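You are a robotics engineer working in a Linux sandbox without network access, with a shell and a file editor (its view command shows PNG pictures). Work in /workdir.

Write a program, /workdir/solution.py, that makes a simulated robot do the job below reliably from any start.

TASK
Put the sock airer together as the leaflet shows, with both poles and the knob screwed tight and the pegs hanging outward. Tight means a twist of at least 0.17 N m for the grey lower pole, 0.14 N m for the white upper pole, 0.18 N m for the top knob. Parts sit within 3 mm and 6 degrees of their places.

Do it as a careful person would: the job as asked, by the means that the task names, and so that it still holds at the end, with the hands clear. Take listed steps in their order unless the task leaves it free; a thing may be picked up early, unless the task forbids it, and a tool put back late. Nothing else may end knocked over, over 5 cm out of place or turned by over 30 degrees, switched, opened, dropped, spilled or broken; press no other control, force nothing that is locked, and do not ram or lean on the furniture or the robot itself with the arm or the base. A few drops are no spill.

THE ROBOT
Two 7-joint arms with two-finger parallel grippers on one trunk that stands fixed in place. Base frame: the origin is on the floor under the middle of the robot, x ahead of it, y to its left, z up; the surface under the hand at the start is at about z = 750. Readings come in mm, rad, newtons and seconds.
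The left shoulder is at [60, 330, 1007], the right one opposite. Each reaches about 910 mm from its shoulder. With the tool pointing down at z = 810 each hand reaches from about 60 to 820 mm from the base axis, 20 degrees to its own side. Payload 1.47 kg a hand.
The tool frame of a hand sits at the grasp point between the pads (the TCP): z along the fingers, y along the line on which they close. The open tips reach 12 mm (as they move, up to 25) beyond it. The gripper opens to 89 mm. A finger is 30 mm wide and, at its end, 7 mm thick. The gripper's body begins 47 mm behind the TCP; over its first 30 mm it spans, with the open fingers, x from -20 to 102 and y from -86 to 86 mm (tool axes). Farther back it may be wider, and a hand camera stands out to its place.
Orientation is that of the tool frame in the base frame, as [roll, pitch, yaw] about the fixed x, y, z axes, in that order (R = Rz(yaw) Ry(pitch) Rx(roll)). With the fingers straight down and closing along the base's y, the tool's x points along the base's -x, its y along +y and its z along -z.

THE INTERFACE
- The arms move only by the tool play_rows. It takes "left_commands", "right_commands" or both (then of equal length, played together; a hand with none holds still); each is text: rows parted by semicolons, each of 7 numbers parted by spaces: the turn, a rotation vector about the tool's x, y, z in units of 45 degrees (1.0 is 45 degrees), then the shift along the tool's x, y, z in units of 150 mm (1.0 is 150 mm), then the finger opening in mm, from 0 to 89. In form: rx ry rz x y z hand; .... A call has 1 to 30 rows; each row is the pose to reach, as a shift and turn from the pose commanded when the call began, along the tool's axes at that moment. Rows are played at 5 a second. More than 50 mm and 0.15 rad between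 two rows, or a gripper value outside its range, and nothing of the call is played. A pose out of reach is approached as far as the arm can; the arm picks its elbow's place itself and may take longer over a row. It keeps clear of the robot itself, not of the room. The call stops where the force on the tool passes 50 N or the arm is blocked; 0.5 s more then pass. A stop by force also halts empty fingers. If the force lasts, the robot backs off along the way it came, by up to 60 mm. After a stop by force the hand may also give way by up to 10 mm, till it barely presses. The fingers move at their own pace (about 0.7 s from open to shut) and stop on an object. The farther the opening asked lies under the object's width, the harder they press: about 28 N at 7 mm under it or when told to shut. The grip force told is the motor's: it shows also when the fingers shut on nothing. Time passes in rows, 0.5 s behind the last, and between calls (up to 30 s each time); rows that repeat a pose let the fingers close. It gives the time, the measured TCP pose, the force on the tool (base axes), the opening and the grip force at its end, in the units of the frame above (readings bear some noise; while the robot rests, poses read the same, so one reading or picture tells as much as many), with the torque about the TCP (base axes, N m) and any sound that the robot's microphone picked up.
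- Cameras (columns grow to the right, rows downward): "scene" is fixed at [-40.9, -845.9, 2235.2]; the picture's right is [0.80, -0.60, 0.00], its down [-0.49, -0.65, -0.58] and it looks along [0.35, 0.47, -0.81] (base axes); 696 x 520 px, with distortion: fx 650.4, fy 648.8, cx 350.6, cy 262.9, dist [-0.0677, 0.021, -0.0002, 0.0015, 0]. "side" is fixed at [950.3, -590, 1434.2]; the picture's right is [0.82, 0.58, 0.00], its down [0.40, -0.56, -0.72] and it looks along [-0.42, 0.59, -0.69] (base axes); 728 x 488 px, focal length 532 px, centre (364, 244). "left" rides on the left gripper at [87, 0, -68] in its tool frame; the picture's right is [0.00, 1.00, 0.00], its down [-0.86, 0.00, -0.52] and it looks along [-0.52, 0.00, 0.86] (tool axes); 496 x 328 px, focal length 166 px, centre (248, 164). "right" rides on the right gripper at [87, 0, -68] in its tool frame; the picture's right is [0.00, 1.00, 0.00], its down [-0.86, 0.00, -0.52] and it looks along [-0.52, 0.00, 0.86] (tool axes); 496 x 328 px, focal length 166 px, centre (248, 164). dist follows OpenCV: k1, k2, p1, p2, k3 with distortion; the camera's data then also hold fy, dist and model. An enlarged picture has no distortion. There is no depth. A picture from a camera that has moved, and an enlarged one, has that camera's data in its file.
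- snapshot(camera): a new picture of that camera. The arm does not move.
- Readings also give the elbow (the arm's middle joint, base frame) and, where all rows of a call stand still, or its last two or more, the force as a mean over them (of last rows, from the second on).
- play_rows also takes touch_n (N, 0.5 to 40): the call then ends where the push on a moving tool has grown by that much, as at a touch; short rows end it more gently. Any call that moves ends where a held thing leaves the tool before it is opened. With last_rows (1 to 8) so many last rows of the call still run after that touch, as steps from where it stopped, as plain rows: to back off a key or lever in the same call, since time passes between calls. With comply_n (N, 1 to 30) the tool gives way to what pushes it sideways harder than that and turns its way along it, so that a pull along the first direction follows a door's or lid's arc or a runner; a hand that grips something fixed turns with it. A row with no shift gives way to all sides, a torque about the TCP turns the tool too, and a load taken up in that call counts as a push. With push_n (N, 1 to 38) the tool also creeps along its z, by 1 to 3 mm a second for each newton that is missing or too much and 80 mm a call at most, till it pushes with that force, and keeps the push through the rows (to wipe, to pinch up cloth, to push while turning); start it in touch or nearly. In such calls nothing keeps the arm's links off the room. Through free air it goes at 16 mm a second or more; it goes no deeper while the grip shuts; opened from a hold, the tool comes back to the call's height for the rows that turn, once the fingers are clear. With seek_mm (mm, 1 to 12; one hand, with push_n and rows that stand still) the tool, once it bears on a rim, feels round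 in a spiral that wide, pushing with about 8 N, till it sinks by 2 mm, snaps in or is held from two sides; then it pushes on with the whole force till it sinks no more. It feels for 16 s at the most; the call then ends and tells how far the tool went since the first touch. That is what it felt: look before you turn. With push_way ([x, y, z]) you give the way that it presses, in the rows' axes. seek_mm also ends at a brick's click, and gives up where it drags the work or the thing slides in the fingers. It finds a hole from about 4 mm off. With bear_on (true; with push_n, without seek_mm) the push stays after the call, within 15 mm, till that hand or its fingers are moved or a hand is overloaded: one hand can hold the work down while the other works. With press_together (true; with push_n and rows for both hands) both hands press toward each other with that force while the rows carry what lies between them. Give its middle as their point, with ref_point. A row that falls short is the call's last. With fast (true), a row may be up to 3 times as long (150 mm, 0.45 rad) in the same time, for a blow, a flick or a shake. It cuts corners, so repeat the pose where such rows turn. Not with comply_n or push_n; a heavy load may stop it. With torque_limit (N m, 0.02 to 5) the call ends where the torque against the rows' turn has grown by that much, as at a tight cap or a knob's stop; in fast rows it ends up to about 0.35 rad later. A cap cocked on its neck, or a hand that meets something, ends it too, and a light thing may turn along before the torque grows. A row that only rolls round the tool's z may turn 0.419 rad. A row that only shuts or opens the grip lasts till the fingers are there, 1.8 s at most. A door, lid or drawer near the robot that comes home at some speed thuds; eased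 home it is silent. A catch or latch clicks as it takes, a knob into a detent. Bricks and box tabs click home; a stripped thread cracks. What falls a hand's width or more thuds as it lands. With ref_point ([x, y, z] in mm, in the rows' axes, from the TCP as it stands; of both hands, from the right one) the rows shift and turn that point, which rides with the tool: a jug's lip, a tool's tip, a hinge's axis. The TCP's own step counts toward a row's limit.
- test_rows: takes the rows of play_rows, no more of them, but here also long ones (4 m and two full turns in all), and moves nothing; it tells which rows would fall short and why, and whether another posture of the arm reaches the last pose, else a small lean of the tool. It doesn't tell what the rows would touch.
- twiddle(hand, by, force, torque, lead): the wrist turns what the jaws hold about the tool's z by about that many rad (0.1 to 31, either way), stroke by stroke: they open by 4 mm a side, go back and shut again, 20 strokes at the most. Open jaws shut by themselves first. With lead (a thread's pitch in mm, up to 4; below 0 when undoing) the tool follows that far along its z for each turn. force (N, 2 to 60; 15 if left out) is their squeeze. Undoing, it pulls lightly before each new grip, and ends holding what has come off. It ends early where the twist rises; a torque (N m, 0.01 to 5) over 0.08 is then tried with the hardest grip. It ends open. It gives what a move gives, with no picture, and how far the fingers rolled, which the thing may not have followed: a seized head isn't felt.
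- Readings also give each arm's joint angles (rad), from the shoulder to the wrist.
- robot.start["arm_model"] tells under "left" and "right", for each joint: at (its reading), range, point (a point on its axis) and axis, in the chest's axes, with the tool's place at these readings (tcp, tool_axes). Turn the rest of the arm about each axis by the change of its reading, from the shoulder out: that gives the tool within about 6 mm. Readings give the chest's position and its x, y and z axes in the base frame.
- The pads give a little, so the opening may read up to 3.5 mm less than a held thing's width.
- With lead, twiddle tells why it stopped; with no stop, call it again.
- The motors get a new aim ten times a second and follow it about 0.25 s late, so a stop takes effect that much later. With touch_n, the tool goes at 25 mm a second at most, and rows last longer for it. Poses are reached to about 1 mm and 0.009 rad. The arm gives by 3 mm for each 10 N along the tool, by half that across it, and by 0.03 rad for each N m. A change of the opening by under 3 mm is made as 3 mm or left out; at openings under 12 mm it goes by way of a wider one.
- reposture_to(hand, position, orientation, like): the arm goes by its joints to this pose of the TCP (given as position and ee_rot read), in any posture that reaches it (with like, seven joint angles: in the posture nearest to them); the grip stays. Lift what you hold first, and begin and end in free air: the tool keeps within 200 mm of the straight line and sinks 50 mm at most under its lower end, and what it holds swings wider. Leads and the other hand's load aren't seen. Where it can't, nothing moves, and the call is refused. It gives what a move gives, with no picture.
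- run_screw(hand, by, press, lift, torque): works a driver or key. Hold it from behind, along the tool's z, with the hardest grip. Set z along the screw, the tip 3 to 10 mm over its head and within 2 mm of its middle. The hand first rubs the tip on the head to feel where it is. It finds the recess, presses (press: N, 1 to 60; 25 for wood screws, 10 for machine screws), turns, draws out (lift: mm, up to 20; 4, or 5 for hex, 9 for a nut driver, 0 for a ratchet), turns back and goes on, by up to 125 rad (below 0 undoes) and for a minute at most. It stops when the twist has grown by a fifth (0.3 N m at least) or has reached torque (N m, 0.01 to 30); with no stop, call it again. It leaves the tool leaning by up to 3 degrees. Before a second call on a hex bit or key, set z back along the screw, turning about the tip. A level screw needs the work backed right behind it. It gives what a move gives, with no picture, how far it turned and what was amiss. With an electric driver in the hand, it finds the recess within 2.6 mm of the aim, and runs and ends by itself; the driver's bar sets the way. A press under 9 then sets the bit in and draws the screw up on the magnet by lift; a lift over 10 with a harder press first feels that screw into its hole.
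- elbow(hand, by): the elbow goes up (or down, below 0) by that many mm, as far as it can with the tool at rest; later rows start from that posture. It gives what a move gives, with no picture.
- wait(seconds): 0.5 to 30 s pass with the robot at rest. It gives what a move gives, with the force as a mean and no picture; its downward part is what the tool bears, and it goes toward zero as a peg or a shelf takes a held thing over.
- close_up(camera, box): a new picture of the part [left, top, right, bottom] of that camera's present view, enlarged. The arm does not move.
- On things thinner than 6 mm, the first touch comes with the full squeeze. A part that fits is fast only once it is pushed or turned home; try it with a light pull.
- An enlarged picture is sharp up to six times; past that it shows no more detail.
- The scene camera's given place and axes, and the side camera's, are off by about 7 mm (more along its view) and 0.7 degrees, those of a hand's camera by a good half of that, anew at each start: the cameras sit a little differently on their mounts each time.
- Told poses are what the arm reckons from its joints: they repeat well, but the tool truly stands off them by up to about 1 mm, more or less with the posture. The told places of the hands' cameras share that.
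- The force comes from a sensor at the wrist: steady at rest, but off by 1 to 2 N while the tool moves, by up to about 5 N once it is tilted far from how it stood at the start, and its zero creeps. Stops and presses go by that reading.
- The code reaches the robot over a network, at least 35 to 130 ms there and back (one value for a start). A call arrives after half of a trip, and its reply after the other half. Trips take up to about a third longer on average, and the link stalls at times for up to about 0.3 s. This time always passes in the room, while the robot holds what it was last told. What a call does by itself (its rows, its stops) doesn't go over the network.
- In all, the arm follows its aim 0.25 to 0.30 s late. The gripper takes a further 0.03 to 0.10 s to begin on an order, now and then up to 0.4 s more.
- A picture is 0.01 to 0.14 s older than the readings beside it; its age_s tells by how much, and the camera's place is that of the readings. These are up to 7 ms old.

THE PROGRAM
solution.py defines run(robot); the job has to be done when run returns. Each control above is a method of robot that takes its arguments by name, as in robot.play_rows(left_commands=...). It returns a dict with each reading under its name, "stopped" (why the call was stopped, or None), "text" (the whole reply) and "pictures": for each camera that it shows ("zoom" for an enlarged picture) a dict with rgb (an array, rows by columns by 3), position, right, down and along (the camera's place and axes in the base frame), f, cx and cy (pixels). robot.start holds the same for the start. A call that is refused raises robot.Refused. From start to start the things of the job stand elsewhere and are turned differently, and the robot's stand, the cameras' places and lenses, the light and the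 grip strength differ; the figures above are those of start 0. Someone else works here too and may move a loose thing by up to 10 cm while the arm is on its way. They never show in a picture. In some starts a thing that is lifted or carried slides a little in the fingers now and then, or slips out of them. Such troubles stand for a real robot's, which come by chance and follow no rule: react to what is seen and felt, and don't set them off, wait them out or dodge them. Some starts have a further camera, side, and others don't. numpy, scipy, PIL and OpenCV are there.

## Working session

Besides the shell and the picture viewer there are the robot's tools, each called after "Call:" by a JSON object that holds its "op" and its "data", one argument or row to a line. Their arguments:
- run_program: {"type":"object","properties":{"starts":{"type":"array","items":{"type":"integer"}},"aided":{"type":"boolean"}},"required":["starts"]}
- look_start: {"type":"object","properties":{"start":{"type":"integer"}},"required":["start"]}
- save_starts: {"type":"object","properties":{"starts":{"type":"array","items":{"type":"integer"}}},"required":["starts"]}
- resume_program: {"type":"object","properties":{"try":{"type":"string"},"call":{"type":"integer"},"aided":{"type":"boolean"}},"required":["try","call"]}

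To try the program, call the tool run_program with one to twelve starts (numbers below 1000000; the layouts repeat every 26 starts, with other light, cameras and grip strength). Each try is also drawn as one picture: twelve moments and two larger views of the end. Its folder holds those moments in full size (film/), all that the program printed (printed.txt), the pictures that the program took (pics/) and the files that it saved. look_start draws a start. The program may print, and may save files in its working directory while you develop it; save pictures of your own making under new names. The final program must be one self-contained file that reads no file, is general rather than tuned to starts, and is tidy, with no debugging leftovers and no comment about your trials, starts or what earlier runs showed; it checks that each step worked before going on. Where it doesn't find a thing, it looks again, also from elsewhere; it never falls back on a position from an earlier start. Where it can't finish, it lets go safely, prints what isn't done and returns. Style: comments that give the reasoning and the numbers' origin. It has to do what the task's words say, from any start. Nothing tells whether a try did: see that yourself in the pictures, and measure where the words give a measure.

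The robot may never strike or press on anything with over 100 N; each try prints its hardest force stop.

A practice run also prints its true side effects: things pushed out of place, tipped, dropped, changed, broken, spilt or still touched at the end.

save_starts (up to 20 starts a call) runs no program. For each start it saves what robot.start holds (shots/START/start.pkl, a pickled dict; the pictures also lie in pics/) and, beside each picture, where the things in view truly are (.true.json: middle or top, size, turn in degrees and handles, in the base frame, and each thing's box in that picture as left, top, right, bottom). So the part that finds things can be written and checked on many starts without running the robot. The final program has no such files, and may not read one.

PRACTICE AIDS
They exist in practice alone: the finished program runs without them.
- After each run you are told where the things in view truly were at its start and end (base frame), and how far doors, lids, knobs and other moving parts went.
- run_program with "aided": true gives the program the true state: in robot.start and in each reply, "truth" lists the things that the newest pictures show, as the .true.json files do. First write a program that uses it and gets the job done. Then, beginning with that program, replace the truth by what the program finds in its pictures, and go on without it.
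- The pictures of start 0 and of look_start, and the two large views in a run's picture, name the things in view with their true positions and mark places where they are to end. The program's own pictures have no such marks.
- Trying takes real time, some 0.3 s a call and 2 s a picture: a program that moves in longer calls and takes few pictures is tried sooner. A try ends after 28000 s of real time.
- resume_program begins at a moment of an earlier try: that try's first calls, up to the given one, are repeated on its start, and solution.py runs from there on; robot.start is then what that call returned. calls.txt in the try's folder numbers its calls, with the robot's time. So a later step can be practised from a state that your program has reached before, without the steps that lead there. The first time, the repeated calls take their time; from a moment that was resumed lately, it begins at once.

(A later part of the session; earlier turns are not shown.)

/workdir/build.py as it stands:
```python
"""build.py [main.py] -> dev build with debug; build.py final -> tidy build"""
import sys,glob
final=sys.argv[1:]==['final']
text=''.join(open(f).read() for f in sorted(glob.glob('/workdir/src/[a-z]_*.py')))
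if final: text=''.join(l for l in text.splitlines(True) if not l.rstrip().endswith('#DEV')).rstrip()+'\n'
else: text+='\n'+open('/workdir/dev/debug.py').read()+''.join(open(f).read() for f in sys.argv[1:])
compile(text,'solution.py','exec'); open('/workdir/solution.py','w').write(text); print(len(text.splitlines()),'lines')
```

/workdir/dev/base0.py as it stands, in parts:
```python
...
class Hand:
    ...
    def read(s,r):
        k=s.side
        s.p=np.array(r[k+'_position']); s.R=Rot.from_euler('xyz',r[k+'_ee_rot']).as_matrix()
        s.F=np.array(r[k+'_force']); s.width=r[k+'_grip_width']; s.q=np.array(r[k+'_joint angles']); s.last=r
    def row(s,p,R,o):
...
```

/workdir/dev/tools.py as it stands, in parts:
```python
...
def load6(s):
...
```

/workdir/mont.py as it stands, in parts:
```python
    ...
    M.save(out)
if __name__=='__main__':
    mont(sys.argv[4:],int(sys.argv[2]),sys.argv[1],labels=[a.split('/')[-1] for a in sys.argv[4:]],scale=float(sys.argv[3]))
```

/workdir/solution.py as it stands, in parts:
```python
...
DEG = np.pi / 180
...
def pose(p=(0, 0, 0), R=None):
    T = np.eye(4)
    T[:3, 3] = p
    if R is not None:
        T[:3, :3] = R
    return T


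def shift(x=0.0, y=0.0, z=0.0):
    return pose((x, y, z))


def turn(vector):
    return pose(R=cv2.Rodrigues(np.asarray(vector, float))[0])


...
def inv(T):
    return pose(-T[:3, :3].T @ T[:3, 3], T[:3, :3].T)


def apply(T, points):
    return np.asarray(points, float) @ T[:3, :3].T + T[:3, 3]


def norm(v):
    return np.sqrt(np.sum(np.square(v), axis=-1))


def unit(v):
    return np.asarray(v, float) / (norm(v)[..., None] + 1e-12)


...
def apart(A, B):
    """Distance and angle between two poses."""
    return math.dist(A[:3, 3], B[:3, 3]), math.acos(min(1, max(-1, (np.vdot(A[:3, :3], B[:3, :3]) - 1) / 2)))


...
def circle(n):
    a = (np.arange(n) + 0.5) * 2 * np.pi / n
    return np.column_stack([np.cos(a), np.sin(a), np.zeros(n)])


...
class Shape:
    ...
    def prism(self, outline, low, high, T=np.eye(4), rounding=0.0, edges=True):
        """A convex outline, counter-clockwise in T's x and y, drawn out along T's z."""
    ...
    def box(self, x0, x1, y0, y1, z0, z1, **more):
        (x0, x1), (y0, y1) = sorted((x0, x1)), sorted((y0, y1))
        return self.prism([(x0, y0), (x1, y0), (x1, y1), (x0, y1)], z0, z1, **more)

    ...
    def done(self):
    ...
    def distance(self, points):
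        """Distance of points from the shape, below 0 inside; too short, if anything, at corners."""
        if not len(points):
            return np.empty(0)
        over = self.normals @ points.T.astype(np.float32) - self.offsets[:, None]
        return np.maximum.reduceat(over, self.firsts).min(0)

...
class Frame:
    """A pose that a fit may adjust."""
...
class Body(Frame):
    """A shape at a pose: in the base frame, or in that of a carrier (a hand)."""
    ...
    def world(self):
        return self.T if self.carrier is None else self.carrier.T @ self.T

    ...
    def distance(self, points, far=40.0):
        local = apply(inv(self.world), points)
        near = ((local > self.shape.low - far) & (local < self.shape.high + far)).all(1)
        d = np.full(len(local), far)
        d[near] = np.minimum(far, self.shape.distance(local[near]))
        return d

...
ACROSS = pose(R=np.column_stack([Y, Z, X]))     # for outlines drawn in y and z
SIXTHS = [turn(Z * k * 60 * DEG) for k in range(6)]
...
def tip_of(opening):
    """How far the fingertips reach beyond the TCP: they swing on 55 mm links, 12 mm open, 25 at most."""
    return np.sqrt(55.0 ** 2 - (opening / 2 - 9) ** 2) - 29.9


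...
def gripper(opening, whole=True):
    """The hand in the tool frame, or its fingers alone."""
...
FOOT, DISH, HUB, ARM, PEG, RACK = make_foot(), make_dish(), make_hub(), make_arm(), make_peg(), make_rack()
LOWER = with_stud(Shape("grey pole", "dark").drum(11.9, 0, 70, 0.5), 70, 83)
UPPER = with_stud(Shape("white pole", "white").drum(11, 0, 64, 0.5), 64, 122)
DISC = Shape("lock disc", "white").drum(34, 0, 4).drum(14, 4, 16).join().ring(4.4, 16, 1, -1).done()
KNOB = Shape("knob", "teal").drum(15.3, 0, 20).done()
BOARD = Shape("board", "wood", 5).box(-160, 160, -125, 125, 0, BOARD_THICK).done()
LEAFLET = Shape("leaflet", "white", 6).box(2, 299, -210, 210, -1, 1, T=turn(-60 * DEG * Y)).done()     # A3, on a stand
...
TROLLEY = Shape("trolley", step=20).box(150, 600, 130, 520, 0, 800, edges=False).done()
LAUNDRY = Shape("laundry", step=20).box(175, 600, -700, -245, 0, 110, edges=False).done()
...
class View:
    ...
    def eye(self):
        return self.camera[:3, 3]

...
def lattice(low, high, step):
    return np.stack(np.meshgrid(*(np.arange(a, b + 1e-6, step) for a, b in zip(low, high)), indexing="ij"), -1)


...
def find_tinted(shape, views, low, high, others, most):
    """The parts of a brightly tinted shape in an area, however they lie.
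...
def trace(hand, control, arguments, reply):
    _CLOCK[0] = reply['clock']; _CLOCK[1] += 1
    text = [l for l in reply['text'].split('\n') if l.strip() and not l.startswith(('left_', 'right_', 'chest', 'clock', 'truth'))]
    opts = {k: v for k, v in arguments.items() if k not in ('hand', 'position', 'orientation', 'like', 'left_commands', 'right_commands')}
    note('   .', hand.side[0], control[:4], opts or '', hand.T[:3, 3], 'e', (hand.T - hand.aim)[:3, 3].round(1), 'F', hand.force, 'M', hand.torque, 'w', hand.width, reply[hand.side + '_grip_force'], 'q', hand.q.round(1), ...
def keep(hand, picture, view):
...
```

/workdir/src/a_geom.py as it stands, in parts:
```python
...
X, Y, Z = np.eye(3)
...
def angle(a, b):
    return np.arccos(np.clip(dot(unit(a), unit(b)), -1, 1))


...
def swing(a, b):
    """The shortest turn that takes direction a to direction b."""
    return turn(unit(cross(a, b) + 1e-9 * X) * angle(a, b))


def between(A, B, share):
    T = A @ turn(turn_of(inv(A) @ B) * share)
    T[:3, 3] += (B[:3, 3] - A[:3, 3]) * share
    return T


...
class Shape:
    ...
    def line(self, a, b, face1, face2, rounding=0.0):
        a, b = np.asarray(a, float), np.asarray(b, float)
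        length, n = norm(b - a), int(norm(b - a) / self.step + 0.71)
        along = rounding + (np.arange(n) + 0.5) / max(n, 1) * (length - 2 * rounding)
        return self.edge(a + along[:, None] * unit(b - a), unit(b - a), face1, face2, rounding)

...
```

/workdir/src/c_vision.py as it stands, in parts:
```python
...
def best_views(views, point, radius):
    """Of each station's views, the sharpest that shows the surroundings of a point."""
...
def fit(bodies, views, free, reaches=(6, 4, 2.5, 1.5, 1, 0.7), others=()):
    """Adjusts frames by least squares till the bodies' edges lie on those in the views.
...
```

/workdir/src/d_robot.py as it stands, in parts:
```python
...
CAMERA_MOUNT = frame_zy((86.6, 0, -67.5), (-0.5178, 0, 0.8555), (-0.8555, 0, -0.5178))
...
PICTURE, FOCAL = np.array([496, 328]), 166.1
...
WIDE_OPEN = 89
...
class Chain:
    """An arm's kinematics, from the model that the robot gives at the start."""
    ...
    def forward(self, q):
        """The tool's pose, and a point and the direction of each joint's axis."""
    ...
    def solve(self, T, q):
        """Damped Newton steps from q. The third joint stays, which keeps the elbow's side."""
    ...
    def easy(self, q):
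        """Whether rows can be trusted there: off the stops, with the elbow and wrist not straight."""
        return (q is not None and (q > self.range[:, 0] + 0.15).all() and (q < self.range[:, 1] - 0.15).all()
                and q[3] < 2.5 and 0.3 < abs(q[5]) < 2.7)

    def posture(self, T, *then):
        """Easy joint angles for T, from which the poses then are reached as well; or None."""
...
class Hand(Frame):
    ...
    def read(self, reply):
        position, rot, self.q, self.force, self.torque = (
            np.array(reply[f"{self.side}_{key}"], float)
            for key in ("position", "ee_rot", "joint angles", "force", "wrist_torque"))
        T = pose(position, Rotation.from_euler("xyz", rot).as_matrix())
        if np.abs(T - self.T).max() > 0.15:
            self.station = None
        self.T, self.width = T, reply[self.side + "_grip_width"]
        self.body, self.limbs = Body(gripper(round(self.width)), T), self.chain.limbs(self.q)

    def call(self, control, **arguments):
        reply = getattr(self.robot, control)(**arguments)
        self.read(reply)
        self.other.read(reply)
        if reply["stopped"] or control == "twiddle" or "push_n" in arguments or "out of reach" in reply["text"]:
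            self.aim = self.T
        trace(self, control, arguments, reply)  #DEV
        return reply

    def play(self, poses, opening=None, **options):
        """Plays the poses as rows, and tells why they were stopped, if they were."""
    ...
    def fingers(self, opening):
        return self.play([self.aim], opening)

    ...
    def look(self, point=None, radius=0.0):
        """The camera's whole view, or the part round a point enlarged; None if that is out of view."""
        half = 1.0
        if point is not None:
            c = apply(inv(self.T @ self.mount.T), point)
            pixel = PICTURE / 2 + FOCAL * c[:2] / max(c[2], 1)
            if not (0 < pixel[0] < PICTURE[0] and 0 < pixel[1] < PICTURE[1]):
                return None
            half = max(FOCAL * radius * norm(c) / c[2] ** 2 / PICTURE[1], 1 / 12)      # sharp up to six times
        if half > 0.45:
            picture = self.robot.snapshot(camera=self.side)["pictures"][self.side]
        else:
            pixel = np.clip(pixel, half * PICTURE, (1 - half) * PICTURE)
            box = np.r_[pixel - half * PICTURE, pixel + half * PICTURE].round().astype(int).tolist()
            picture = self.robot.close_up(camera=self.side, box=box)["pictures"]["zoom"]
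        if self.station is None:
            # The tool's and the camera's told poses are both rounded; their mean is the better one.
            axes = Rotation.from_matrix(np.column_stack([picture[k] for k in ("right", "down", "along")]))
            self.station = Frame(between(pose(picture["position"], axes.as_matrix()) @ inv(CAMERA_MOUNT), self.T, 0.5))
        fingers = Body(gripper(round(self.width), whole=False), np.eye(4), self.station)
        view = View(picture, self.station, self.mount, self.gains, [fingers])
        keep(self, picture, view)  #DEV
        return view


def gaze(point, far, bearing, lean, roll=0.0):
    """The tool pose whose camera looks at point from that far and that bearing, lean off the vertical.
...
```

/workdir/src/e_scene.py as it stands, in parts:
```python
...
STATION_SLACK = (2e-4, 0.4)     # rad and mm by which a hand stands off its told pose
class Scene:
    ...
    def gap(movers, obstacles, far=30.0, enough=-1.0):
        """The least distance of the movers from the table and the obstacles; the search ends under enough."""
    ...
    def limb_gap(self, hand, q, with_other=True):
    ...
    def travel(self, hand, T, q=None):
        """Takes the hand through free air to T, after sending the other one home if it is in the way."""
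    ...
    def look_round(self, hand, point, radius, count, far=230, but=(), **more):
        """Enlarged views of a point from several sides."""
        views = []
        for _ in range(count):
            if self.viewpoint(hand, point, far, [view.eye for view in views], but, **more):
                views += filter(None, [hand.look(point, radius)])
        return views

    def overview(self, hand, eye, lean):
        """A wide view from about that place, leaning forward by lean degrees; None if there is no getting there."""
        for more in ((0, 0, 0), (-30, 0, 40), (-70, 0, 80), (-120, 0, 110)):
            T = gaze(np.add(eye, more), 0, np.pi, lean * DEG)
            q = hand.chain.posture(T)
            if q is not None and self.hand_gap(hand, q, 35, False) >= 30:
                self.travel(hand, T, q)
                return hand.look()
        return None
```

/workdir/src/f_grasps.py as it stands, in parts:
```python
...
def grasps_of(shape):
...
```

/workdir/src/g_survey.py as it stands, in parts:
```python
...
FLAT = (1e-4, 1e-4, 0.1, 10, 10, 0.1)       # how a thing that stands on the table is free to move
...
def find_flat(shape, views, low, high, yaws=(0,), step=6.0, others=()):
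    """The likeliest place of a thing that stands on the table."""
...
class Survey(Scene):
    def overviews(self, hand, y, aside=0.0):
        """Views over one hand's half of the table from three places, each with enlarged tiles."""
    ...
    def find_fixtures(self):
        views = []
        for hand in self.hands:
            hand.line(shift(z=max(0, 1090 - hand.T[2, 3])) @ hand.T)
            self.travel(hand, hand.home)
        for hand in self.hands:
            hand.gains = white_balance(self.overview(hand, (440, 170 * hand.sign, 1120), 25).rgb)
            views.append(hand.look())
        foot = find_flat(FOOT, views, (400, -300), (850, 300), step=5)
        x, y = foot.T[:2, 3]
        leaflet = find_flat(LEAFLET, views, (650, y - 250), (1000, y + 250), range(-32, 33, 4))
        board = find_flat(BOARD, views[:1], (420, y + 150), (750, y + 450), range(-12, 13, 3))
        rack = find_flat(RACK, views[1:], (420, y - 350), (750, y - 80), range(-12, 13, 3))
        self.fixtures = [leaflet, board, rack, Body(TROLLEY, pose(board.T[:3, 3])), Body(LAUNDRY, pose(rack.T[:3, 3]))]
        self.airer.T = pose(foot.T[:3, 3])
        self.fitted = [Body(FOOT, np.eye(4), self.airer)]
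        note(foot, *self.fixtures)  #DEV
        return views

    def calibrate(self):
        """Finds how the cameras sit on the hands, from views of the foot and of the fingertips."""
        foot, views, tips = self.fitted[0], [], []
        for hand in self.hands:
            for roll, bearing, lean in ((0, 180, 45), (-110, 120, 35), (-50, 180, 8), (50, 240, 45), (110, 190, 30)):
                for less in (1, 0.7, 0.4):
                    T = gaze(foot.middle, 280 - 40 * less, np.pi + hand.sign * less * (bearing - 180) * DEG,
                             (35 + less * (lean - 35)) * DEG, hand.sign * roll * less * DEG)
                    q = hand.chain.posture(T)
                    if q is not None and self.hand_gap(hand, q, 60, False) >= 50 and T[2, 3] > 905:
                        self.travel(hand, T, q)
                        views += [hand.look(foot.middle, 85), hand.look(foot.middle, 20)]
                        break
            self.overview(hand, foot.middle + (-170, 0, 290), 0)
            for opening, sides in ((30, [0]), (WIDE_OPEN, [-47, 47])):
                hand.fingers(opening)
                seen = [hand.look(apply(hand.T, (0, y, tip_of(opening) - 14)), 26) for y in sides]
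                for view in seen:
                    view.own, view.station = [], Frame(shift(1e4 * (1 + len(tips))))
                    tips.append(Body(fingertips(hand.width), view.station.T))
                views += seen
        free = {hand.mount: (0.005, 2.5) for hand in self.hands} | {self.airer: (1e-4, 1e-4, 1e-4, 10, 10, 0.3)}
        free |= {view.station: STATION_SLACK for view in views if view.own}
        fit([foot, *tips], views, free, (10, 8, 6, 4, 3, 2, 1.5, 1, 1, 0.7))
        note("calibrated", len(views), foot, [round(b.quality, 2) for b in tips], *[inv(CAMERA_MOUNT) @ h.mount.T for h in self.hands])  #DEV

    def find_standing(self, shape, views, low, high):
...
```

```bash
cd /workdir && sed -i 's/and q\[3\] < 2.5 and 0.3 < abs(q\[5\]) < 2.7)/and 0.6 < q[3] < 2.85 and 0.3 < abs(q[5]) < 2.7)/' src/d_robot.py && sed -i 's/(440, 170 \* hand.sign, 1120), 25/(480, 140 * hand.sign, 1120), 22/' src/g_survey.py && sed -i 's/for more in ((0, 0, 0), (-30, 0, 40), (-70, 0, 80), (-120, 0, 110)):/for more in ((0, 0, 0), (30, 0, 0), (0, 0, 40), (-40, 0, 80), (60, 0, 80), (-100, 0, 110)):/' src/e_scene.py
cat > dev/mock.py <<'E'
"""Kinematic stand-in for the robot: python dev/mock.py LAYOUT ; runs /workdir/solution.py in /tmp/mock_N"""
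exec(open('/workdir/dev/tools.py').read())
import runpy
SH={s.name:s for s in (FOOT,DISH,HUB,ARM,PEG,RACK,LOWER,UPPER,DISC,KNOB,BOARD,LEAFLET,TROLLEY,LAUNDRY)}
def _vis():
    V={}; cyl=lambda s,r,a,b,n=32:s.prism(circle(n)[:,:2]*r,a,b,edges=False)
    V['foot']=cyl(cyl(Shape(''),74.3,0,13.2,48),4.05,13,33.4,16)
    s=cyl(Shape(''),56.5,0,3.5)
    for k in range(36): s.prism([(54,0),(56.4,0),(60.9,18),(57.9,18)],-5.3,5.3,turn(Z*k*10*DEG)@ACROSS,edges=False)
    V['dish']=s; s=cyl(cyl(Shape(''),40,0,18),12.3,18,28)
    for T in SIXTHS:
        a=np.linspace(6.17,53.83,6)*DEG; s.prism([(7.45,4.3)]+list(zip(40*np.cos(a),40*np.sin(a))),18,28,T,edges=False)
    V['hub']=s
    for sh in (LOWER,UPPER,DISC,KNOB):
        s=Shape('')
        for c,_,_ in sh.blocks: cyl(s,norm(c[0,:2]),c[:,2].min(),c[:,2].max(),24)
        V[sh.name]=s
    return {k:v.done() for k,v in V.items()}
VIS=_vis(); COL=dict(dark=(45,45,48),blue=(40,70,130),teal=(25,100,95),white=(190,190,185),orange=(150,80,25),wood=(110,88,60))
def render(C,f,c,bodies):
    g=np.stack(np.meshgrid(np.arange(496),np.arange(328)),-1); d=(np.dstack([(g-c+.5)/f,np.ones((328,496))])@C[:3,:3].T).astype('float32'); e=C[:3,3]
    depth=np.where(d[...,2]<0,(750-e[2])/np.minimum(d[...,2],-1e-6),1e9).astype('float32'); im=np.full((328,496,3),112,'float32'); L=unit([.3,.45,.85]); Ci=inv(C)
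    for b in bodies:
        if not b.shape.tint: continue
        W=b.world
        for corners,N,o in VIS.get(b.shape.name,b.shape).blocks:
            p=apply(Ci@W,corners)
            if p[:,2].max()<5: continue
            if p[:,2].min()>2:
                u=c+f*p[:,:2]/p[:,2:]; a=np.maximum(0,u.min(0)-1).astype(int); z=np.minimum((496,328),u.max(0)+2).astype(int)
                if (z<=a).any(): continue
            else: a,z=(0,0),(496,328)
            sl=np.s_[a[1]:z[1],a[0]:z[0]]; Nw=(N@W[:3,:3].T).astype('float32'); gap=(o-N@apply(inv(W),e)).astype('float32'); rate=np.tensordot(Nw,d[sl],(1,2)); rate[rate==0]=1e-9; at=gap[:,None,None]/rate
            en=np.where(rate<0,at,0); t=en.max(0); hit=(t<np.where(rate>0,at,1e9).min(0))&(t<depth[sl])&(t>0)
            depth[sl][hit]=t[hit]; im[sl][hit]=(.7+.35*(Nw@L))[en[:,hit].argmax(0)][:,None]*np.array(COL[b.shape.tint])*(.3 if b.shape.name=='hand' else 1)
    return np.clip(cv2.GaussianBlur(im,(0,0),.7),0,255).astype('uint8')
class Refused(Exception): pass
class Mock:
    Refused=Refused
    def __init__(s,start,bodies):
        s.bodies=bodies; s.clock=0; s.base=start; s.H={}; s.n=0; s.stack=[b for b in bodies if b.shape is FOOT]
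        for side in('left','right'):
            h=Frame(np.eye(4)); h.chain=Chain(start,side); h.q=np.array(start[side+'_joint angles']); h.T=h.chain.forward(h.q)[0]; h.w=89; h.held=None; h.side=side; s.H[side]=h
        s.start={**start,**s.reply()}
    def reply(s,stopped=None,text=''):
        r=dict(clock=s.clock,stopped=stopped,text=text+(stopped or ''),pictures={}); s.n+=1
        for k,h in s.H.items():
            r|={k+'_position':h.T[:3,3].round(1),k+'_ee_rot':Rotation.from_matrix(h.T[:3,:3]).as_euler('xyz').round(3),k+'_force':[0,0,0],k+'_wrist_torque':[0,0,0],k+'_grip_width':round(h.w,1),k+'_grip_force':0,k+'_joint angles':h.q}
        return r
    def check(s,h):
        G=Body(gripper(round(h.w)),h.T); o=s.H['left' if h.side=='right' else 'right']
        for b in s.bodies+[Body(gripper(round(o.w)),o.T)]:
            if b is not h.held and G.gap(b,3)<-2.2: print('MOCK HIT',s.n,h.side,b.shape.name,G.gap(b,3).round(1)); return True
    def seat(s,b):
        F=s.stack[0].world; p=apply(inv(F),b.world[:3,3]); z=SEATS.get(b.shape)
        if z is not None and abs(norm(p[:2])-{ARM:22,PEG:120}.get(b.shape,0))<4 and p[2]>z-5: return p[2]-z,True
        return apply(b.world,b.shape.corners)[:,2].min()-750,False
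    def play_rows(s,left_commands=None,right_commands=None,touch_n=None,push_n=None,**kw):
        h=s.H['left' if left_commands else 'right']; rows=np.array([r.split() for r in (left_commands or right_commands).split(';')],float); T0=h.T.copy(); assert len(rows)<=30
        s.clock+=.7; hit=False
        for r in rows:
            T=T0@pose(r[3:6]*150)@turn(r[:3]*45*DEG); d,a=apart(T,h.T); assert d<=50.1 and a<=.15,(d,a); assert 0<=r[6]<=89
            q=h.chain.solve(T,h.q); s.clock+=max(.2,d/25 if touch_n else 0)
            if q is None or (np.abs(q)>3.06).any(): print('MOCK REACH',s.n); return s.reply(text='out of reach')
            down=T[2,3]<h.T[2,3]-.01; h.T,h.q=T,q
            if h.held and h.held.carrier is h and h.held.shape is not FOOT and (touch_n or push_n):
                over,_=s.seat(h.held)
                if over<0 and down or push_n: h.T=shift(z=-over)@h.T; return s.reply(None if push_n else 'touch')
            s.grip(h,r[6]); hit=hit or s.check(h)
        return s.reply()
    def grip(s,h,o):
        other=s.H['left' if h.side=='right' else 'right']
        if h.held and o>h.w+1:
            b=h.held; h.held=None; W=b.world
            if other.held is b: b.carrier=other; b.T=inv(other.T)@W
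            else: b.carrier=None; b.T=W
        if h.held: return
        if o<h.w:
            for b in s.bodies:
                p=apply(inv(h.T)@b.world,dense(b.shape)); t=tip_of(o+7); p=p[(abs(p[:,0])<15)&(abs(p[:,1])<h.w/2+.5)&(p[:,2]<t)&(p[:,2]>t-37)]
                if len(p) and np.ptp(p[:,1])>o:
                    h.w=np.ptp(p[:,1])-.5; h.held=b
                    if b.carrier is None: b.T=shift(y=-(p[:,1].max()+p[:,1].min())/2)@inv(h.T)@b.T; b.carrier=h
                    return
        h.w=o
    def reposture_to(s,hand,position,orientation,like):
        h=s.H[hand]; T=pose(position,Rotation.from_euler('xyz',orientation).as_matrix()); q=h.chain.solve(T,np.array(like)); s.clock+=1+np.abs(q-h.q).max()/.8; h.T,h.q=T,q; s.check(h); return s.reply()
    def wait(s,seconds): s.clock+=seconds; return s.reply()
    def twiddle(s,hand,by,force=15,torque=None,lead=None):
        h=s.H[hand]; s.grip(h,0) if not h.held else 0; s.clock+=20
        if h.held: h.T=shift(z=-s.seat(h.held)[0])@h.T
        s.grip(h,h.w+8); return s.reply(text=TWIDDLE_TEXT)
    def close_up(s,camera,box):
        h=s.H.get(camera,s.H['left']); C=h.T@CAMERA_MOUNT; k=min(496/(box[2]-box[0]),328/(box[3]-box[1])); c=np.array([248,164])+k*(np.array([248,164])-[(box[0]+box[2])/2,(box[1]+box[3])/2]); s.n+=1; s.clock+=.5
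        B=s.bodies+[Body(gripper(round(g.w),g is not h),g.T) for g in s.H.values()]
        return dict(pictures=dict(zoom=dict(rgb=render(C,FOCAL*k,c,B),position=C[:3,3],right=C[:3,0],down=C[:3,1],along=C[:3,2],f=FOCAL*k,cx=c[0],cy=c[1])))
    def snapshot(s,camera): return dict(pictures={camera:s.close_up(camera,[0,0,496,328])['pictures']['zoom']})
@functools.cache
def dense(sh):
    p=lattice(sh.low,sh.high,1. if sh.radius<50 else 2.).reshape(-1,3) if sh.radius<100 else sh.wire
    return np.vstack([p[abs(sh.distance(p)+.7)<.7],sh.wire])
SEATS={DISH:14,LOWER:17.5,UPPER:87.5,HUB:151.5,ARM:169.5,DISC:179.5,KNOB:195.5,PEG:179.5}; TWIDDLE_TEXT='tight'
if os.path.exists('/workdir/dev/mock_more.py'): exec(open('/workdir/dev/mock_more.py').read())
if __name__=='__main__':
    n=int(sys.argv[1]); B=[Body(SH[k],T) for k,T in pickle.load(open(f'/workdir/dev/layouts/{n}.pkl','rb'))]
    os.makedirs(f'/tmp/mock_{n}',exist_ok=True); os.chdir(f'/tmp/mock_{n}'); os.system('rm -f views.pkl')
    M=Mock(pickle.load(open('/workdir/shots/0/start.pkl','rb')),B); runpy.run_path('/workdir/solution.py')['run'](M); print('mock',n,'done: clock %.0f calls %d cpu %.0f'%(M.clock,M.n,time.process_time()))
E
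mkdir -p dev/layouts; cat > /tmp/lay.py <<'E'
exec(open('/workdir/dev/tools.py').read())
note=lambda *a:0
for s in (0,1,4,10,11):
    P=load6(s); mk=lambda f:[d['mk']() for d in P['data'] if f(d)]
    VL=mk(lambda d:d['side']=='left' and d['tag'][0]=='over'); VR=mk(lambda d:d['side']=='right' and d['tag'][0]=='over')
    foot=find_flat(FOOT,VL,(400,-300),(850,300),step=5); y=foot.T[1,3]
    B=[foot,find_flat(LEAFLET,mk(lambda d:d['tag'][0]=='leaflet'),(650,y-250),(1000,y+250),range(-32,33,4)),find_flat(BOARD,VL,(420,y+150),(750,y+450),range(-12,13,3)),find_flat(RACK,VR,(420,y-350),(750,y-80),range(-12,13,3))]
    S=Survey.__new__(Survey); S.fixtures=B[1:]; S.fitted=[foot]; S.loose=[]
    for sh in (DISH,HUB,DISC,KNOB,LOWER,UPPER): S.loose.append(S.find_standing(sh,VL+mk(lambda d:d['tag'][0] in('leaflet','hand')),(320,y+40),(900,y+480)))
    S.loose+=[Body(ARM,B[3].T@shift(x,50.5,28)@turn(-90*DEG*Z)) for x in range(-125,126,50)]
    S.loose+=find_tinted(PEG,mk(lambda d:d['tag'][0] in('over','part','arms') and d['side']=='right'),(330,-600),(900,100),S.bodies,6)
    print(s,[(b.shape.name[:5],round(float(b.quality),2)) for b in S.bodies if b.quality])
    pickle.dump([(b.shape.name,b.world) for b in S.bodies],open(f'/workdir/dev/layouts/{s}.pkl','wb'))
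E
python /tmp/lay.py; python build.py dev/x1.py; python dev/mock.py 1; grep -v '   \. ' /tmp/mock_1/log.txt | cut -c1-250
```

```text
0 [('leafl', 0.77), ('board', 0.92), ('rack', 0.88), ('dish', 0.7), ('hub', 0.62), ('lock ', 0.7), ('knob', 0.97), ('grey ', 0.92), ('white', 0.89), ('peg', 0.89), ('peg', 0.91), ('peg', 0.95), ('peg', 0.87), ('peg', 0.93), ('peg', 0.9), ('foot', 0.93)]
1 [('leafl', 0.91), ('board', 0.79), ('rack', 0.85), ('dish', 0.75), ('hub', 0.94), ('lock ', 0.86), ('knob', 0.87), ('grey ', 0.95), ('white', 0.83), ('peg', 0.92), ('peg', 0.93), ('peg', 0.94), ('peg', 0.92), ('peg', 0.87), ('peg', 0.66), ('foot', 0.88)]
4 [('leafl', 0.97), ('board', 0.92), ('rack', 0.9), ('dish', 0.72), ('hub', 0.66), ('lock ', 0.85), ('knob', 0.9), ('grey ', 0.93), ('white', 0.85), ('peg', 0.93), ('peg', 0.95), ('peg', 0.91), ('peg', 0.73), ('peg', 0.88), ('peg', 0.95), ('foot', 0.87)]
10 [('leafl', 0.98), ('board', 0.78), ('rack', 0.82), ('dish', 0.71), ('hub', 0.62), ('lock ', 0.73), ('knob', 0.81), ('grey ', 0.89), ('white', 0.89), ('peg', 0.91), ('peg', 0.91), ('peg', 0.94), ('peg', 0.95), ('peg', 0.88), ('peg', 0.82), ('foot', 0.94)]
11 [('leafl', 0.82), ('board', 0.75), ('rack', 0.87), ('dish', 0.65), ('hub', 0.95), ('lock ', 0.86), ('knob', 0.95), ('grey ', 0.95), ('white', 0.85), ('peg', 0.94), ('peg', 0.94), ('peg', 0.94), ('peg', 0.88), ('peg', 0.88), ('peg', 0.93), ('foot', 0.92)]
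1234 lines
MOCK REACH 1
mock 1 done: clock 61 calls 53 cpu 12
[10 17 3 p4] <foot [677.    2.6 750. ] tilt0.0 yaw-0.0 q0.87> <leaflet [820.5 -17.3 750. ] tilt0.0 yaw-1.7 q0.95> <board [575.7 255.4 750. ] tilt0.0 yaw0.1 q0.81> <rack [ 580.2 -187.9  750. ] tilt0.0 yaw-4.8 q0.72> <trolley [575.7 255.4 750. ] tilt0.
[49 59 4 p30] calibrated 6 <foot [677.    2.6 750. ] tilt0.0 yaw0.0 q0.00> [np.float64(0.76), np.float64(0.55), np.float64(0.55), np.float64(0.76), np.float64(0.55), np.float64(0.55)] T([-0.    1.32 -0.93] [-0.  0.  0.]) T([-0.    1.32 -0.93] [-0.  0
[49 59 4 p30] <leaflet [819.1 -17.2 750. ] tilt0.0 yaw-1.8 q0.96>
[49 59 4 p30] <board [574.6 255.5 750.1] tilt0.0 yaw0.2 q0.79>
[49 59 4 p30] <rack [ 578.5 -188.   750.1] tilt0.0 yaw-4.8 q0.72>
[49 59 5 p30] dish <dish [691.5 290.5 757.3] tilt1.2 yaw-0.0 q0.69> <dish [691.6 290.6 757.1] tilt1.0 yaw-0.0 q0.69> <dish [679.9 289.1 752.4] tilt4.8 yaw-0.0 q0.33> <dish [679.9 294.9 752.8] tilt4.9 yaw0.1 q0.30>
[49 59 5 p30] hub <hub [467.7 335.6 758.1] tilt1.4 yaw1.5 q0.68> <hub [467.2 335.9 757.7] tilt6.7 yaw0.2 q0.62> <hub [470.1 346.8 753.7] tilt5.1 yaw-1.8 q0.21> <hub [470.6 347.  754.1] tilt3.5 yaw-0.5 q0.20>
[49 59 6 p30] lock disc <lock disc [477.1 184.5 758.9] tilt2.0 yaw-0.0 q0.81> <lock disc [477.  184.6 758.8] tilt2.2 yaw-0.0 q0.82> <lock disc [477.1 185.3 757.6] tilt4.8 yaw0.0 q0.74> <lock disc [476.1 186.5 757.1] tilt9.2 yaw0.2 q0.64>
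[49 59 6 p30] knob <knob [544.5 374.8 757.6] tilt2.2 yaw-0.0 q0.94> <knob [552.7 403.7 753.6] tilt1.3 yaw0.0 q0.17> <knob [516.5 380.  756.1] tilt2.8 yaw0.0 q0.25> <knob [469.5 369.5 754.5] tilt0.1 yaw-0.0 q0.09>
[49 59 6 p30] grey pole <grey pole [732.9 167.1 758.2] tilt0.5 yaw0.0 q0.92> <grey pole [732.5 167.3 750.6] tilt0.1 yaw-0.0 q0.75> <grey pole [756.7 146.4 755.6] tilt1.6 yaw0.0 q0.31> <grey pole [636.8 193.7 754.3] tilt2.9 yaw-0.0 q0.35>
[49 59 7 p30] white pole <white pole [619.  180.9 758.5] tilt0.3 yaw-0.0 q0.91> <white pole [618.  180.7 758.7] tilt4.1 yaw-0.0 q0.60> <white pole [624.1 118.7 751.3] tilt4.5 yaw0.0 q0.18> <white pole [624.1 119.  755.5] tilt4.4 yaw-0.0 q0.16>
[49 59 7 p30] <arm [ 458.1 -127.   778.3] tilt0.5 yaw-94.8 q0.96>
[49 59 7 p30] <arm [ 508.3 -131.4  778.6] tilt1.9 yaw-94.7 q0.96>
[49 59 7 p30] <arm [ 557.8 -135.5  778.5] tilt0.9 yaw-94.7 q0.74>
[49 59 7 p30] <arm [ 607.5 -139.7  778.3] tilt0.6 yaw-94.8 q0.96>
[49 59 7 p30] <arm [ 657.8 -143.8  777.6] tilt0.1 yaw-94.8 q0.95>
[49 59 7 p30] <arm [ 707.4 -148.   777.9] tilt1.1 yaw-94.9 q0.87>
[49 59 12 p30] <peg [ 725.5 -264.6  765.3] tilt74.7 yaw-46.0 q0.88> <peg [ 613.1 -397.7  758.8] tilt92.7 yaw59.5 q0.83> <peg [ 493.2 -373.9  762.8] tilt74.8 yaw146.0 q0.88> <peg [ 786.8 -181.7  756.6] tilt67.4 yaw178.6 q0.91> <peg [ 564.3 -403.2  757
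[52 59 12 p30] SAVED survey
```

```bash
cd /workdir && python - <<'E'
s=open('src/g_survey.py').read()
s=s.replace("((0, 180, 45), (-110, 120, 35), (-50, 180, 8), (50, 240, 45), (110, 190, 30))","((0, 180, 42), (-110, 120, 35), (-50, 180, 8), (50, 240, 42), (110, 190, 30))")
s=s.replace('''                    T = gaze(foot.middle, 280 - 40 * less, np.pi + hand.sign * less * (bearing - 180) * DEG,
                             (35 + less * (lean - 35)) * DEG, hand.sign * roll * less * DEG)
''','''                    slant = (35 + less * (lean - 35)) * DEG     # 260 mm up, the fingers clear the poles
                    T = gaze(foot.middle, 260 / np.cos(slant), np.pi + hand.sign * less * (bearing - 180) * DEG,
                             slant, hand.sign * roll * less * DEG)
''').replace(" and T[2, 3] > 905","")
open('src/g_survey.py','w').write(s)
s=open('dev/mock.py').read()
s=s.replace("q=h.chain.solve(T,h.q); s.clock+=max","q=h.chain.solve(T,h.q); q=h.chain.posture(T) if q is None and s.n<6 else q; s.clock+=max")
open('dev/mock.py','w').write(s)
E
cat > src/h_handle.py <<'E'
# ----------------------------------------------------------------------------------------
# Handling: taking, passing and setting down.
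# ----------------------------------------------------------------------------------------
HOVER = 45.0        # the last mm before a grasp are gone straight, by feel
TOUCH = 6.0         # N: well over the 1 to 2 N by which the force is off while the tool moves


class Handling(Survey):
    def access(self, hand, T, width, ways, but=(), part=None, need=1.0):
        """Whether the hand can shut or open at T, coming and going along the ways.

        Gives the widest opening that is clear and the joints at the first way's far end, or None.
        """
        obstacles = [body for body in self.bodies if body not in but]
        if self.gap([Body(gripper(round(width)), T)], obstacles, 3, need) < need:
            return None
        q = hand.chain.posture(*[pose(way) @ T for way in ways], T)
        if q is None or min(self.limb_gap(hand, joints, False) for joints in (q, hand.chain.solve(T, q))) < 10:
            return None
        for spare in (12, 7, 4):
            opening = min(WIDE_OPEN, round(width + 2 * spare))
            movers = [Body(gripper(opening), T @ shift(z=-back)) for back in (0, 10, 25, HOVER)]
            if self.gap(movers, obstacles + [part] * bool(part), 3, need) >= need:
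                return opening, q
        return None

    def pick_ways(self, hand, body, grasps):
        """The grasps that the hand can take where the body lies, best first, each with its access."""
        def cost(grasp):
            T = body.world @ grasp.T
            outward = T[:3, 3] - hand.chain.points[1]
            return grasp.cost + angle(T[:3, 2], -Z) + 0.3 * angle(T[:2, 0], outward[:2]) ** 2

        steep = [grasp for grasp in grasps if (body.world @ grasp.T)[2, 2] < -0.45]
        for grasp in sorted(steep, key=cost):
            T = body.world @ grasp.T
            if access := self.access(hand, T, grasp.width, [-HOVER * T[:3, 2], HOVER * Z], [body], body):
                yield grasp, *access

    def trim(self, hand, T):
        """Goes to T and takes out what the arm falls short."""
        hand.line(hand.aim @ inv(hand.T) @ T)
        for _ in range(2):
            if apart(hand.T, T)[0] > 0.35 or apart(hand.T, T)[1] > 0.005:
                hand.line(hand.aim @ inv(hand.T) @ T)


E
cat > dev/xlib.py <<'E'
SH={s.name:s for s in (FOOT,DISH,HUB,ARM,PEG,RACK,LOWER,UPPER,DISC,KNOB,BOARD,LEAFLET,TROLLEY,LAUNDRY)}
def truth(robot,name=None):
    T={}
    for c in ('left','right','scene'):
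        for t in robot.snapshot(camera=c).get('truth',[]): T[(t['name'],tuple(t['centre']))]=t
        _CLOCK[1]+=1
    T=list(T.values())
    if name: note('TRUTH',*[(t['name'],t['centre'],t['yaw'],t['tilt']) for t in T if any(n in t['name'] for n in name.split())])
    return T
def save(S,tag):
    B=lambda L:[(b.shape.name,b.T,b.quality) for b in L]
    pickle.dump(dict(fix=B(S.fixtures),loose=B(S.loose),fitted=B(S.fitted),airer=S.airer.T,hands=[(h.mount.T,h.gains,h.opening,B([h.held] if h.held else [])) for h in S.hands],call=_CLOCK[1]),open(f'state_{tag}.pkl','wb')); note('SAVED',tag)
def load(S,path):
    d=pickle.load(open(path,'rb'))
    def B(L,c=None):
        out=[Body(SH[n],T,c) for n,T,q in L]
        for b,l in zip(out,L): b.quality=l[2]
        return out
    S.fixtures,S.loose,S.fitted,S.airer.T=B(d['fix']),B(d['loose']),B(d['fitted'],S.airer),d['airer']; _CLOCK[1]=d['call']
    for h,(m,g,o,held) in zip(S.hands,d['hands']): h.mount.T,h.gains,h.opening,h.held=m,g,o,(B(held,h) or [None])[0]
def survey(S):
    V=S.find_fixtures(); y=S.airer.T[1,3]
    S.calibrate()
    VL=S.overviews(S.left,y); VR=S.overviews(S.right,y)
    for b,v in zip(S.fixtures,(V+VL+VR,VL,VR)): fit([b],[x for x in v if x.f<200],{b:FLAT},(9,6,4,3,2,1)); note(b)
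    for sh in (DISH,HUB,DISC,KNOB,LOWER,UPPER):
        b=S.find_standing(sh,[v for v in VL if v.f<200],(320,y+40),(900,y+480))
        fit([b],best_views(VL,b.middle,30),{b:(.1,5)},(3,2,1,1),S.bodies); S.loose.append(b); note(b)
    rack=S.fixtures[2]
    for x in range(-125,126,50):
        b=Body(ARM,rack.T@shift(x,50.5,28)@turn(-90*DEG*Z)); fit([b],best_views(VR,b.middle,50),{b:(.1,5)},(8,6,4,3,2,1,1),S.bodies); S.loose.append(b); note(b)
    S.loose+=find_tinted(PEG,VR,(330,y-520),(900,y),S.bodies,6); note(*S.loose[-6:])
def grab(S,H,b,grasps,lift=50,squeeze=7):
    g,o,q=next(S.pick_ways(H,b,grasps)); T=b.world@g.T; note('grab',b,T,o)
    H.fingers(o); S.travel(H,T@shift(z=-HOVER),q); W=b.world.copy()
    fit([b],[H.look(b.middle,b.shape.radius)],{b.carrier or b:(.01,.01,.01,2,2,.3)},(4,3,2,1,1),S.bodies); T=pose((b.world-W)[:3,3])@T; note('seen',b,(b.world-W)[:3,3])
    H.line(T@shift(z=-HOVER+5)); H.line(T,4,touch_n=TOUCH); H.fingers(g.width-squeeze)
    if b in S.loose: S.loose.remove(b); b.T=inv(H.T)@b.T; b.carrier=H; H.held=b
    if lift: H.line(shift(z=lift)@H.aim,12)
    return g
def present(S,H,g,seats,depth,radius):
    b=H.held; seats=sorted(seats,key=lambda s:angle((S.airer.T@s@g.T)[:2,0],X[:2]))
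    for seat in seats:
        T=S.airer.T@seat@inv(b.T)
        if a:=S.access(H,T,g.width,[(depth+30)*Z,-HOVER*T[:3,2]],need=-1): break
    S.travel(H,shift(z=depth+30)@T,a[1]); H.line(shift(z=depth+8)@T,4,touch_n=TOUCH)
    P=apply(S.airer.T@seat,(depth+4)*Z); T0=b.T.copy(); A0=S.airer.T.copy()
    V=[H.look(b.middle,radius)]+S.look_round(H.other,P,radius,2,240,[b,*S.fitted],leans=(55,70))
    fit([b,*S.fitted],V,{b:(.1,3),S.airer:(1e-4,1e-4,.05,2,2,.3),**{v.station:STATION_SLACK for v in V[1:]}},(6,4,3,2,1.5,1,1,.7),[H.body])
    note('inhand',inv(T0)@b.T,b.quality,'airer',inv(A0)@S.airer.T,[round(float(x.quality),2) for x in S.fitted])
    W=b.world; F=S.airer.T@seat
    if b.shape not in (ARM,PEG): F=pose(F[:3,3])@swing(W[:3,2],Z)@pose(R=W[:3,:3])
    T=F@inv(b.T); S.trim(H,shift(z=depth+3)@T); return T,a[0]
def drop(S,H,o):
    b=H.held; H.fingers(o); b.T=inv(S.airer.T)@b.world; b.carrier=S.airer; H.held=None; S.fitted.append(b); H.aim=H.T; H.line(H.aim@shift(z=-HOVER),15)
def verify(S,H,b,radius):
    V=[v for v in (H.look(b.middle,radius),H.other.look(b.middle,radius)) if v]
    fit(S.fitted,V,{b:(.1,3),S.airer:(1e-4,1e-4,1e-4,2,2,.3),V[-1].station:STATION_SLACK},(6,4,3,2,1.5,1,1,.7),[H.body]); note('verify',b.shape.name,b.T,b.quality,S.airer.T)
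E
cat > dev/x2.py <<'E'
def run(robot):
    global _SCENE
    S=_SCENE=Handling(robot); survey(S); L,R=S.hands
    TR=truth(robot)
    for b in S.loose+S.fitted:
        if TR: t=min(TR,key=lambda t:norm(t['centre']-b.middle)); note('truth',b.shape.name,t['name'],b.middle-t['centre'],t['tilt'],angle(b.T[:3,2],Z)/DEG,b.quality)
    save(S,'survey'); get=lambda sh:[b for b in S.loose if b.shape is sh][0]
    foot=S.fitted[0]; H=L if S.airer.T[1,3]>0 else R
    grab(S,H,foot,grasps_of(FOOT),0)
    H.line(shift(z=8)@H.aim,2); H.call('wait',seconds=1); truth(robot,'foot'); H.line(shift(z=-7)@H.aim,2)
    D=shift(x=500-S.airer.T[0,3]); H.line(between(H.aim,D@H.aim,.5),6); H.line(between(H.aim,D@H.aim,.5),6); S.airer.T=D@S.airer.T
    H.line(S.airer.T@turn(.7*Z)@inv(S.airer.T)@H.aim); H.fingers(30); H.line(H.aim@shift(z=-60))
    V=S.look_round(H,foot.middle,85,2); fit([foot],V,{S.airer:FLAT}); note(foot); truth(robot,'foot'); save(S,'foot')
    Ys=lambda z:[shift(z=z)@turn(a*DEG*Z) for a in range(0,360,20)]
    b=get(DISH); g=grab(S,L,b,grasps_of(DISH)); T,o=present(S,L,g,Ys(14),20,70); save(S,'dish0')
    L.line(shift(z=-1)@T,1,touch_n=4); note('over',(L.T-T)[:3,3])
    if L.T[2,3]>T[2,3]+3: L.play([L.aim]*2,push_n=8,seek_mm=3,push_way=(-L.T[2,:3]).tolist()); note('over',(L.T-T)[:3,3])
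    drop(S,L,o); verify(S,L,b,70); truth(robot,'foot dish'); save(S,'dish')
    for sh,z,d,tq in ((LOWER,17.5,16.5,.22),(UPPER,87.5,13,.19)):
        b=get(sh)
        try: g=grab(S,L,b,[g for g in grasps_of(sh) if g.final])
        except StopIteration: return
        T,o=present(S,L,g,Ys(z),d,45); save(S,sh.name[:4]+'0')
        L.line(shift(z=-1)@T,1,touch_n=4); note('over',(L.T-T)[:3,3])
        L.play([L.aim]*2,push_n=6,seek_mm=2); note('over',(L.T-T)[:3,3])
        for k in range(3):
            r=L.call('twiddle',hand='left',by=12,force=20,torque=tq,lead=2.5); L.opening=L.width; note('over',(L.T-T)[:3,3])
            c=Body(sh,inv(S.airer.T)@b.world,S.airer); S.fitted.append(c); verify(S,L,c,60); S.fitted.pop(); truth(robot,'foot dish pole')
        drop(S,L,o); L.line(shift(z=40)@L.aim); verify(S,L,b,60); save(S,sh.name[:4])
E
python build.py dev/xlib.py dev/x2.py; python dev/mock.py 1; grep -v '   \. ' /tmp/mock_1/log.txt | cut -c1-200 | grep -v '] <' | tail -32
```

```text
1343 lines
mock 1 done: clock 391 calls 220 cpu 23
[152 214 20 p61] inhand T([-1.44  0.63 -1.37] [-0.   0.3 -0. ]) 0.96 airer T([-0.04 -0.25  0.01] [-0. -0.  0.]) [0.62, 0.86]
[153 215 20 p61] SAVED grey0
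[154 220 21 p61] over [ 0.02 -0.05  0.21]
[155 221 21 p61] over [ 0.02 -0.05  0.21]
[156 241 21 p61] over [ 0.02 -0.05  0.21]
[158 241 21 p63] verify grey pole T([ 0.17  0.   17.57] [-0.   0.5 20. ]) 0.92 T([498.89   3.46 750.87] [0.1 0.  0. ])
[161 241 21 p63] TRUTH
[162 263 21 p63] over [ 0.02 -0.05  0.21]
[164 263 21 p65] verify grey pole T([ 0.17  0.   17.56] [-0.   0.5 20. ]) 0.92 T([498.88   3.46 750.88] [0.1 0.  0. ])
[167 263 21 p65] TRUTH
[168 286 21 p65] over [ 0.02 -0.05  0.21]
[170 286 21 p67] verify grey pole T([ 0.18  0.   17.56] [-0.   0.5 20. ]) 0.92 T([498.88   3.46 750.88] [0.1 0.  0. ])
[173 286 21 p67] TRUTH
[178 292 22 p69] verify grey pole T([-0.06  0.01 17.81] [-0.   0.3 20. ]) 0.91 T([498.88   3.46 750.88] [0.1 0.  0. ])
[178 292 22 p69] SAVED grey
[178 292 22 p69] grab <white pole [620.1 180.9 759.2] tilt0.5 yaw-0.0 q0.90> T([619.76 180.38 837.25] [-178.1   23.4   -0.3]) 46
[182 297 22 p70] seen <white pole [620.7 180.8 759.2] tilt0.5 yaw-0.0 q0.91> [ 0.63 -0.13 -0.04]
[193 312 22 p73] inhand T([-0.93  0.76 -1.19] [-0.   0.1  0. ]) 0.94 airer T([0.13 0.14 0.04] [ 0.  -0.  -0.1]) [0.29, 0.92, 0.95]
[194 314 22 p73] SAVED whit0
[195 318 22 p73] over [ 0.03 -0.04  0.24]
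[196 319 22 p73] over [ 0.03 -0.04  0.24]
[197 339 22 p73] over [ 0.03 -0.04  0.24]
[199 339 22 p75] verify white pole T([ 0.54 -0.89 86.53] [ 1.7  0.5 20.1]) 0.89 T([498.98   3.68 750.92] [ 0.1  0.  -0. ])
[202 339 23 p75] TRUTH
[203 361 23 p75] over [ 0.03 -0.04  0.24]
[205 361 23 p77] verify white pole T([ 0.56 -0.92 86.5 ] [ 1.7  0.5 20.1]) 0.89 T([498.97   3.69 750.93] [ 0.1  0.  -0. ])
[208 361 23 p77] TRUTH
[209 384 23 p77] over [ 0.03 -0.04  0.24]
[211 384 23 p79] verify white pole T([ 0.57 -0.93 86.49] [ 1.7  0.5 20.1]) 0.89 T([498.96   3.7  750.93] [ 0.1  0.  -0. ])
[214 384 23 p79] TRUTH
[219 390 23 p81] verify white pole T([ 0.42 -0.8  86.77] [ 1.1  0.5 20.1]) 0.79 T([498.95   3.72 750.94] [ 0.1  0.  -0. ])
[219 390 23 p81] SAVED whit
```

Call:
{"op": "run_program", "data": {
  "starts": [1,4],
  "aided": true
}}

```text
start 1: the program ran to its end; ended at 556 s after 228 calls; force stops 1, the hardest at 50 N; side effects: none; picture: runs/008_start1/film.png
truly, at the start (base frame, mm): airer foot middle [677.0, 2.0, 767.0], turned -16.0 degrees; drip dish middle [693.0, 289.0, 767.0], turned 161.0 degrees; slotted hub middle [470.0, 336.0, 772.0], turned -7.0 degrees; lock disc middle [479.0, 185.0, 766.0], turned 14.0 degrees; airer arm middle [455.0, -177.0, 781.0], turned -95.0 degrees; hanging peg middle [481.0, -379.0, 761.0], turned 146.0 degrees; airer arm middle [505.0, -181.0, 781.0], turned -95.0 degrees; hanging peg middle [552.0, -399.0, 756.0], turned 106.0 degrees; airer arm middle [555.0, -185.0, 781.0], turned -95.0 degrees; hanging peg middle [407.0, -250.0, 762.0], turned -98.0 degrees; airer arm middle [605.0, -189.0, 781.0], turned -95.0 degrees; hanging peg middle [608.0, -385.0, 761.0], turned 59.0 degrees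; airer arm middle [655.0, -194.0, 781.0], turned -95.0 degrees; hanging peg middle [740.0, -262.0, 762.0], turned -46.0 degrees; airer arm middle [701.0, -197.0, 781.0], turned -102.0 degrees; hanging peg middle [774.0, -181.0, 758.0], turned 179.0 degrees
truly, at the end (base frame, mm): airer foot middle [495.0, -34.0, 767.0], turned -34.0 degrees; drip dish middle [495.0, -34.0, 775.0], turned -20.0 degrees; slotted hub middle [470.0, 336.0, 772.0], turned -7.0 degrees; lock disc middle [479.0, 185.0, 766.0], turned 14.0 degrees; airer arm middle [455.0, -177.0, 781.0], turned -95.0 degrees; hanging peg middle [481.0, -379.0, 761.0], turned 146.0 degrees; airer arm middle [505.0, -181.0, 781.0], turned -95.0 degrees; hanging peg middle [552.0, -399.0, 756.0], turned 106.0 degrees; airer arm middle [555.0, -185.0, 781.0], turned -95.0 degrees; hanging peg middle [407.0, -250.0, 762.0], turned -98.0 degrees; airer arm middle [605.0, -189.0, 781.0], turned -95.0 degrees; hanging peg middle [608.0, -385.0, 761.0], turned 59.0 degrees; airer arm middle [655.0, -194.0, 781.0], turned -95.0 degrees; hanging peg middle [740.0, -262.0, 762.0], turned -46.0 degrees; airer arm middle [701.0, -197.0, 781.0], turned -102.0 degrees; hanging peg middle [774.0, -181.0, 758.0], turned 179.0 degrees

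start 4: the program crashed; ended at 35 s after 22 calls; force stops 0; side effects: none; picture: runs/008_start4/film.png
truly, at the start (base frame, mm): airer foot middle [615.0, -81.0, 767.0], turned 30.0 degrees; drip dish middle [654.0, 276.0, 767.0], turned 89.0 degrees; slotted hub middle [470.0, 298.0, 772.0], turned 28.0 degrees; lock disc middle [537.0, 192.0, 766.0], turned 87.0 degrees; airer arm middle [450.0, -271.0, 781.0], turned -90.0 degrees; hanging peg middle [618.0, -373.0, 764.0], turned 114.0 degrees; airer arm middle [500.0, -271.0, 781.0], turned -90.0 degrees; hanging peg middle [451.0, -483.0, 758.0], turned 3.0 degrees; airer arm middle [550.0, -271.0, 781.0], turned -90.0 degrees; hanging peg middle [700.0, -454.0, 764.0], turned -160.0 degrees; airer arm middle [600.0, -271.0, 781.0], turned -90.0 degrees; hanging peg middle [523.0, -355.0, 764.0], turned -85.0 degrees; airer arm middle [650.0, -271.0, 781.0], turned -90.0 degrees; hanging peg middle [776.0, -321.0, 756.0], turned 34.0 degrees; airer arm middle [700.0, -271.0, 781.0], turned -90.0 degrees; hanging peg middle [728.0, -403.0, 763.0], turned 23.0 degrees
truly, at the end (base frame, mm): airer foot middle [615.0, -81.0, 767.0], turned 30.0 degrees; drip dish middle [654.0, 276.0, 767.0], turned 89.0 degrees; slotted hub middle [470.0, 298.0, 772.0], turned 28.0 degrees; lock disc middle [537.0, 192.0, 766.0], turned 87.0 degrees; airer arm middle [450.0, -271.0, 781.0], turned -90.0 degrees; hanging peg middle [618.0, -373.0, 764.0], turned 114.0 degrees; airer arm middle [500.0, -271.0, 781.0], turned -90.0 degrees; hanging peg middle [451.0, -483.0, 758.0], turned 3.0 degrees; airer arm middle [550.0, -271.0, 781.0], turned -90.0 degrees; airer arm middle [600.0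, -271.0, 781.0], turned -90.0 degrees; hanging peg middle [523.0, -355.0, 764.0], turned -85.0 degrees; airer arm middle [650.0, -271.0, 781.0], turned -90.0 degrees; hanging peg middle [776.0, -321.0, 756.0], turned 34.0 degrees; airer arm middle [700.0, -271.0, 781.0], turned -90.0 degrees; hanging peg middle [728.0, -403.0, 763.0], turned 23.0 degrees; grey lower pole middle [841.0, 209.0, 791.0], turned -110.0 degrees
Traceback (most recent call last):
  File "solution.py", line 1317, in run
    S=_SCENE=Handling(robot); survey(S); L,R=S.hands
                              ~~~~~~^^^
  File "solution.py", line 1279, in survey
    S.calibrate()
    ~~~~~~~~~~~^^
  File "solution.py", line 1162, in calibrate
    self.travel(hand, T, q)
    ~~~~~~~~~~~^^^^^^^^^^^^
  File "solution.py", line 989, in travel
    raise Trouble(f"no clear way for the {hand.side} hand")
<run_path>.Trouble: no clear way for the left hand
```

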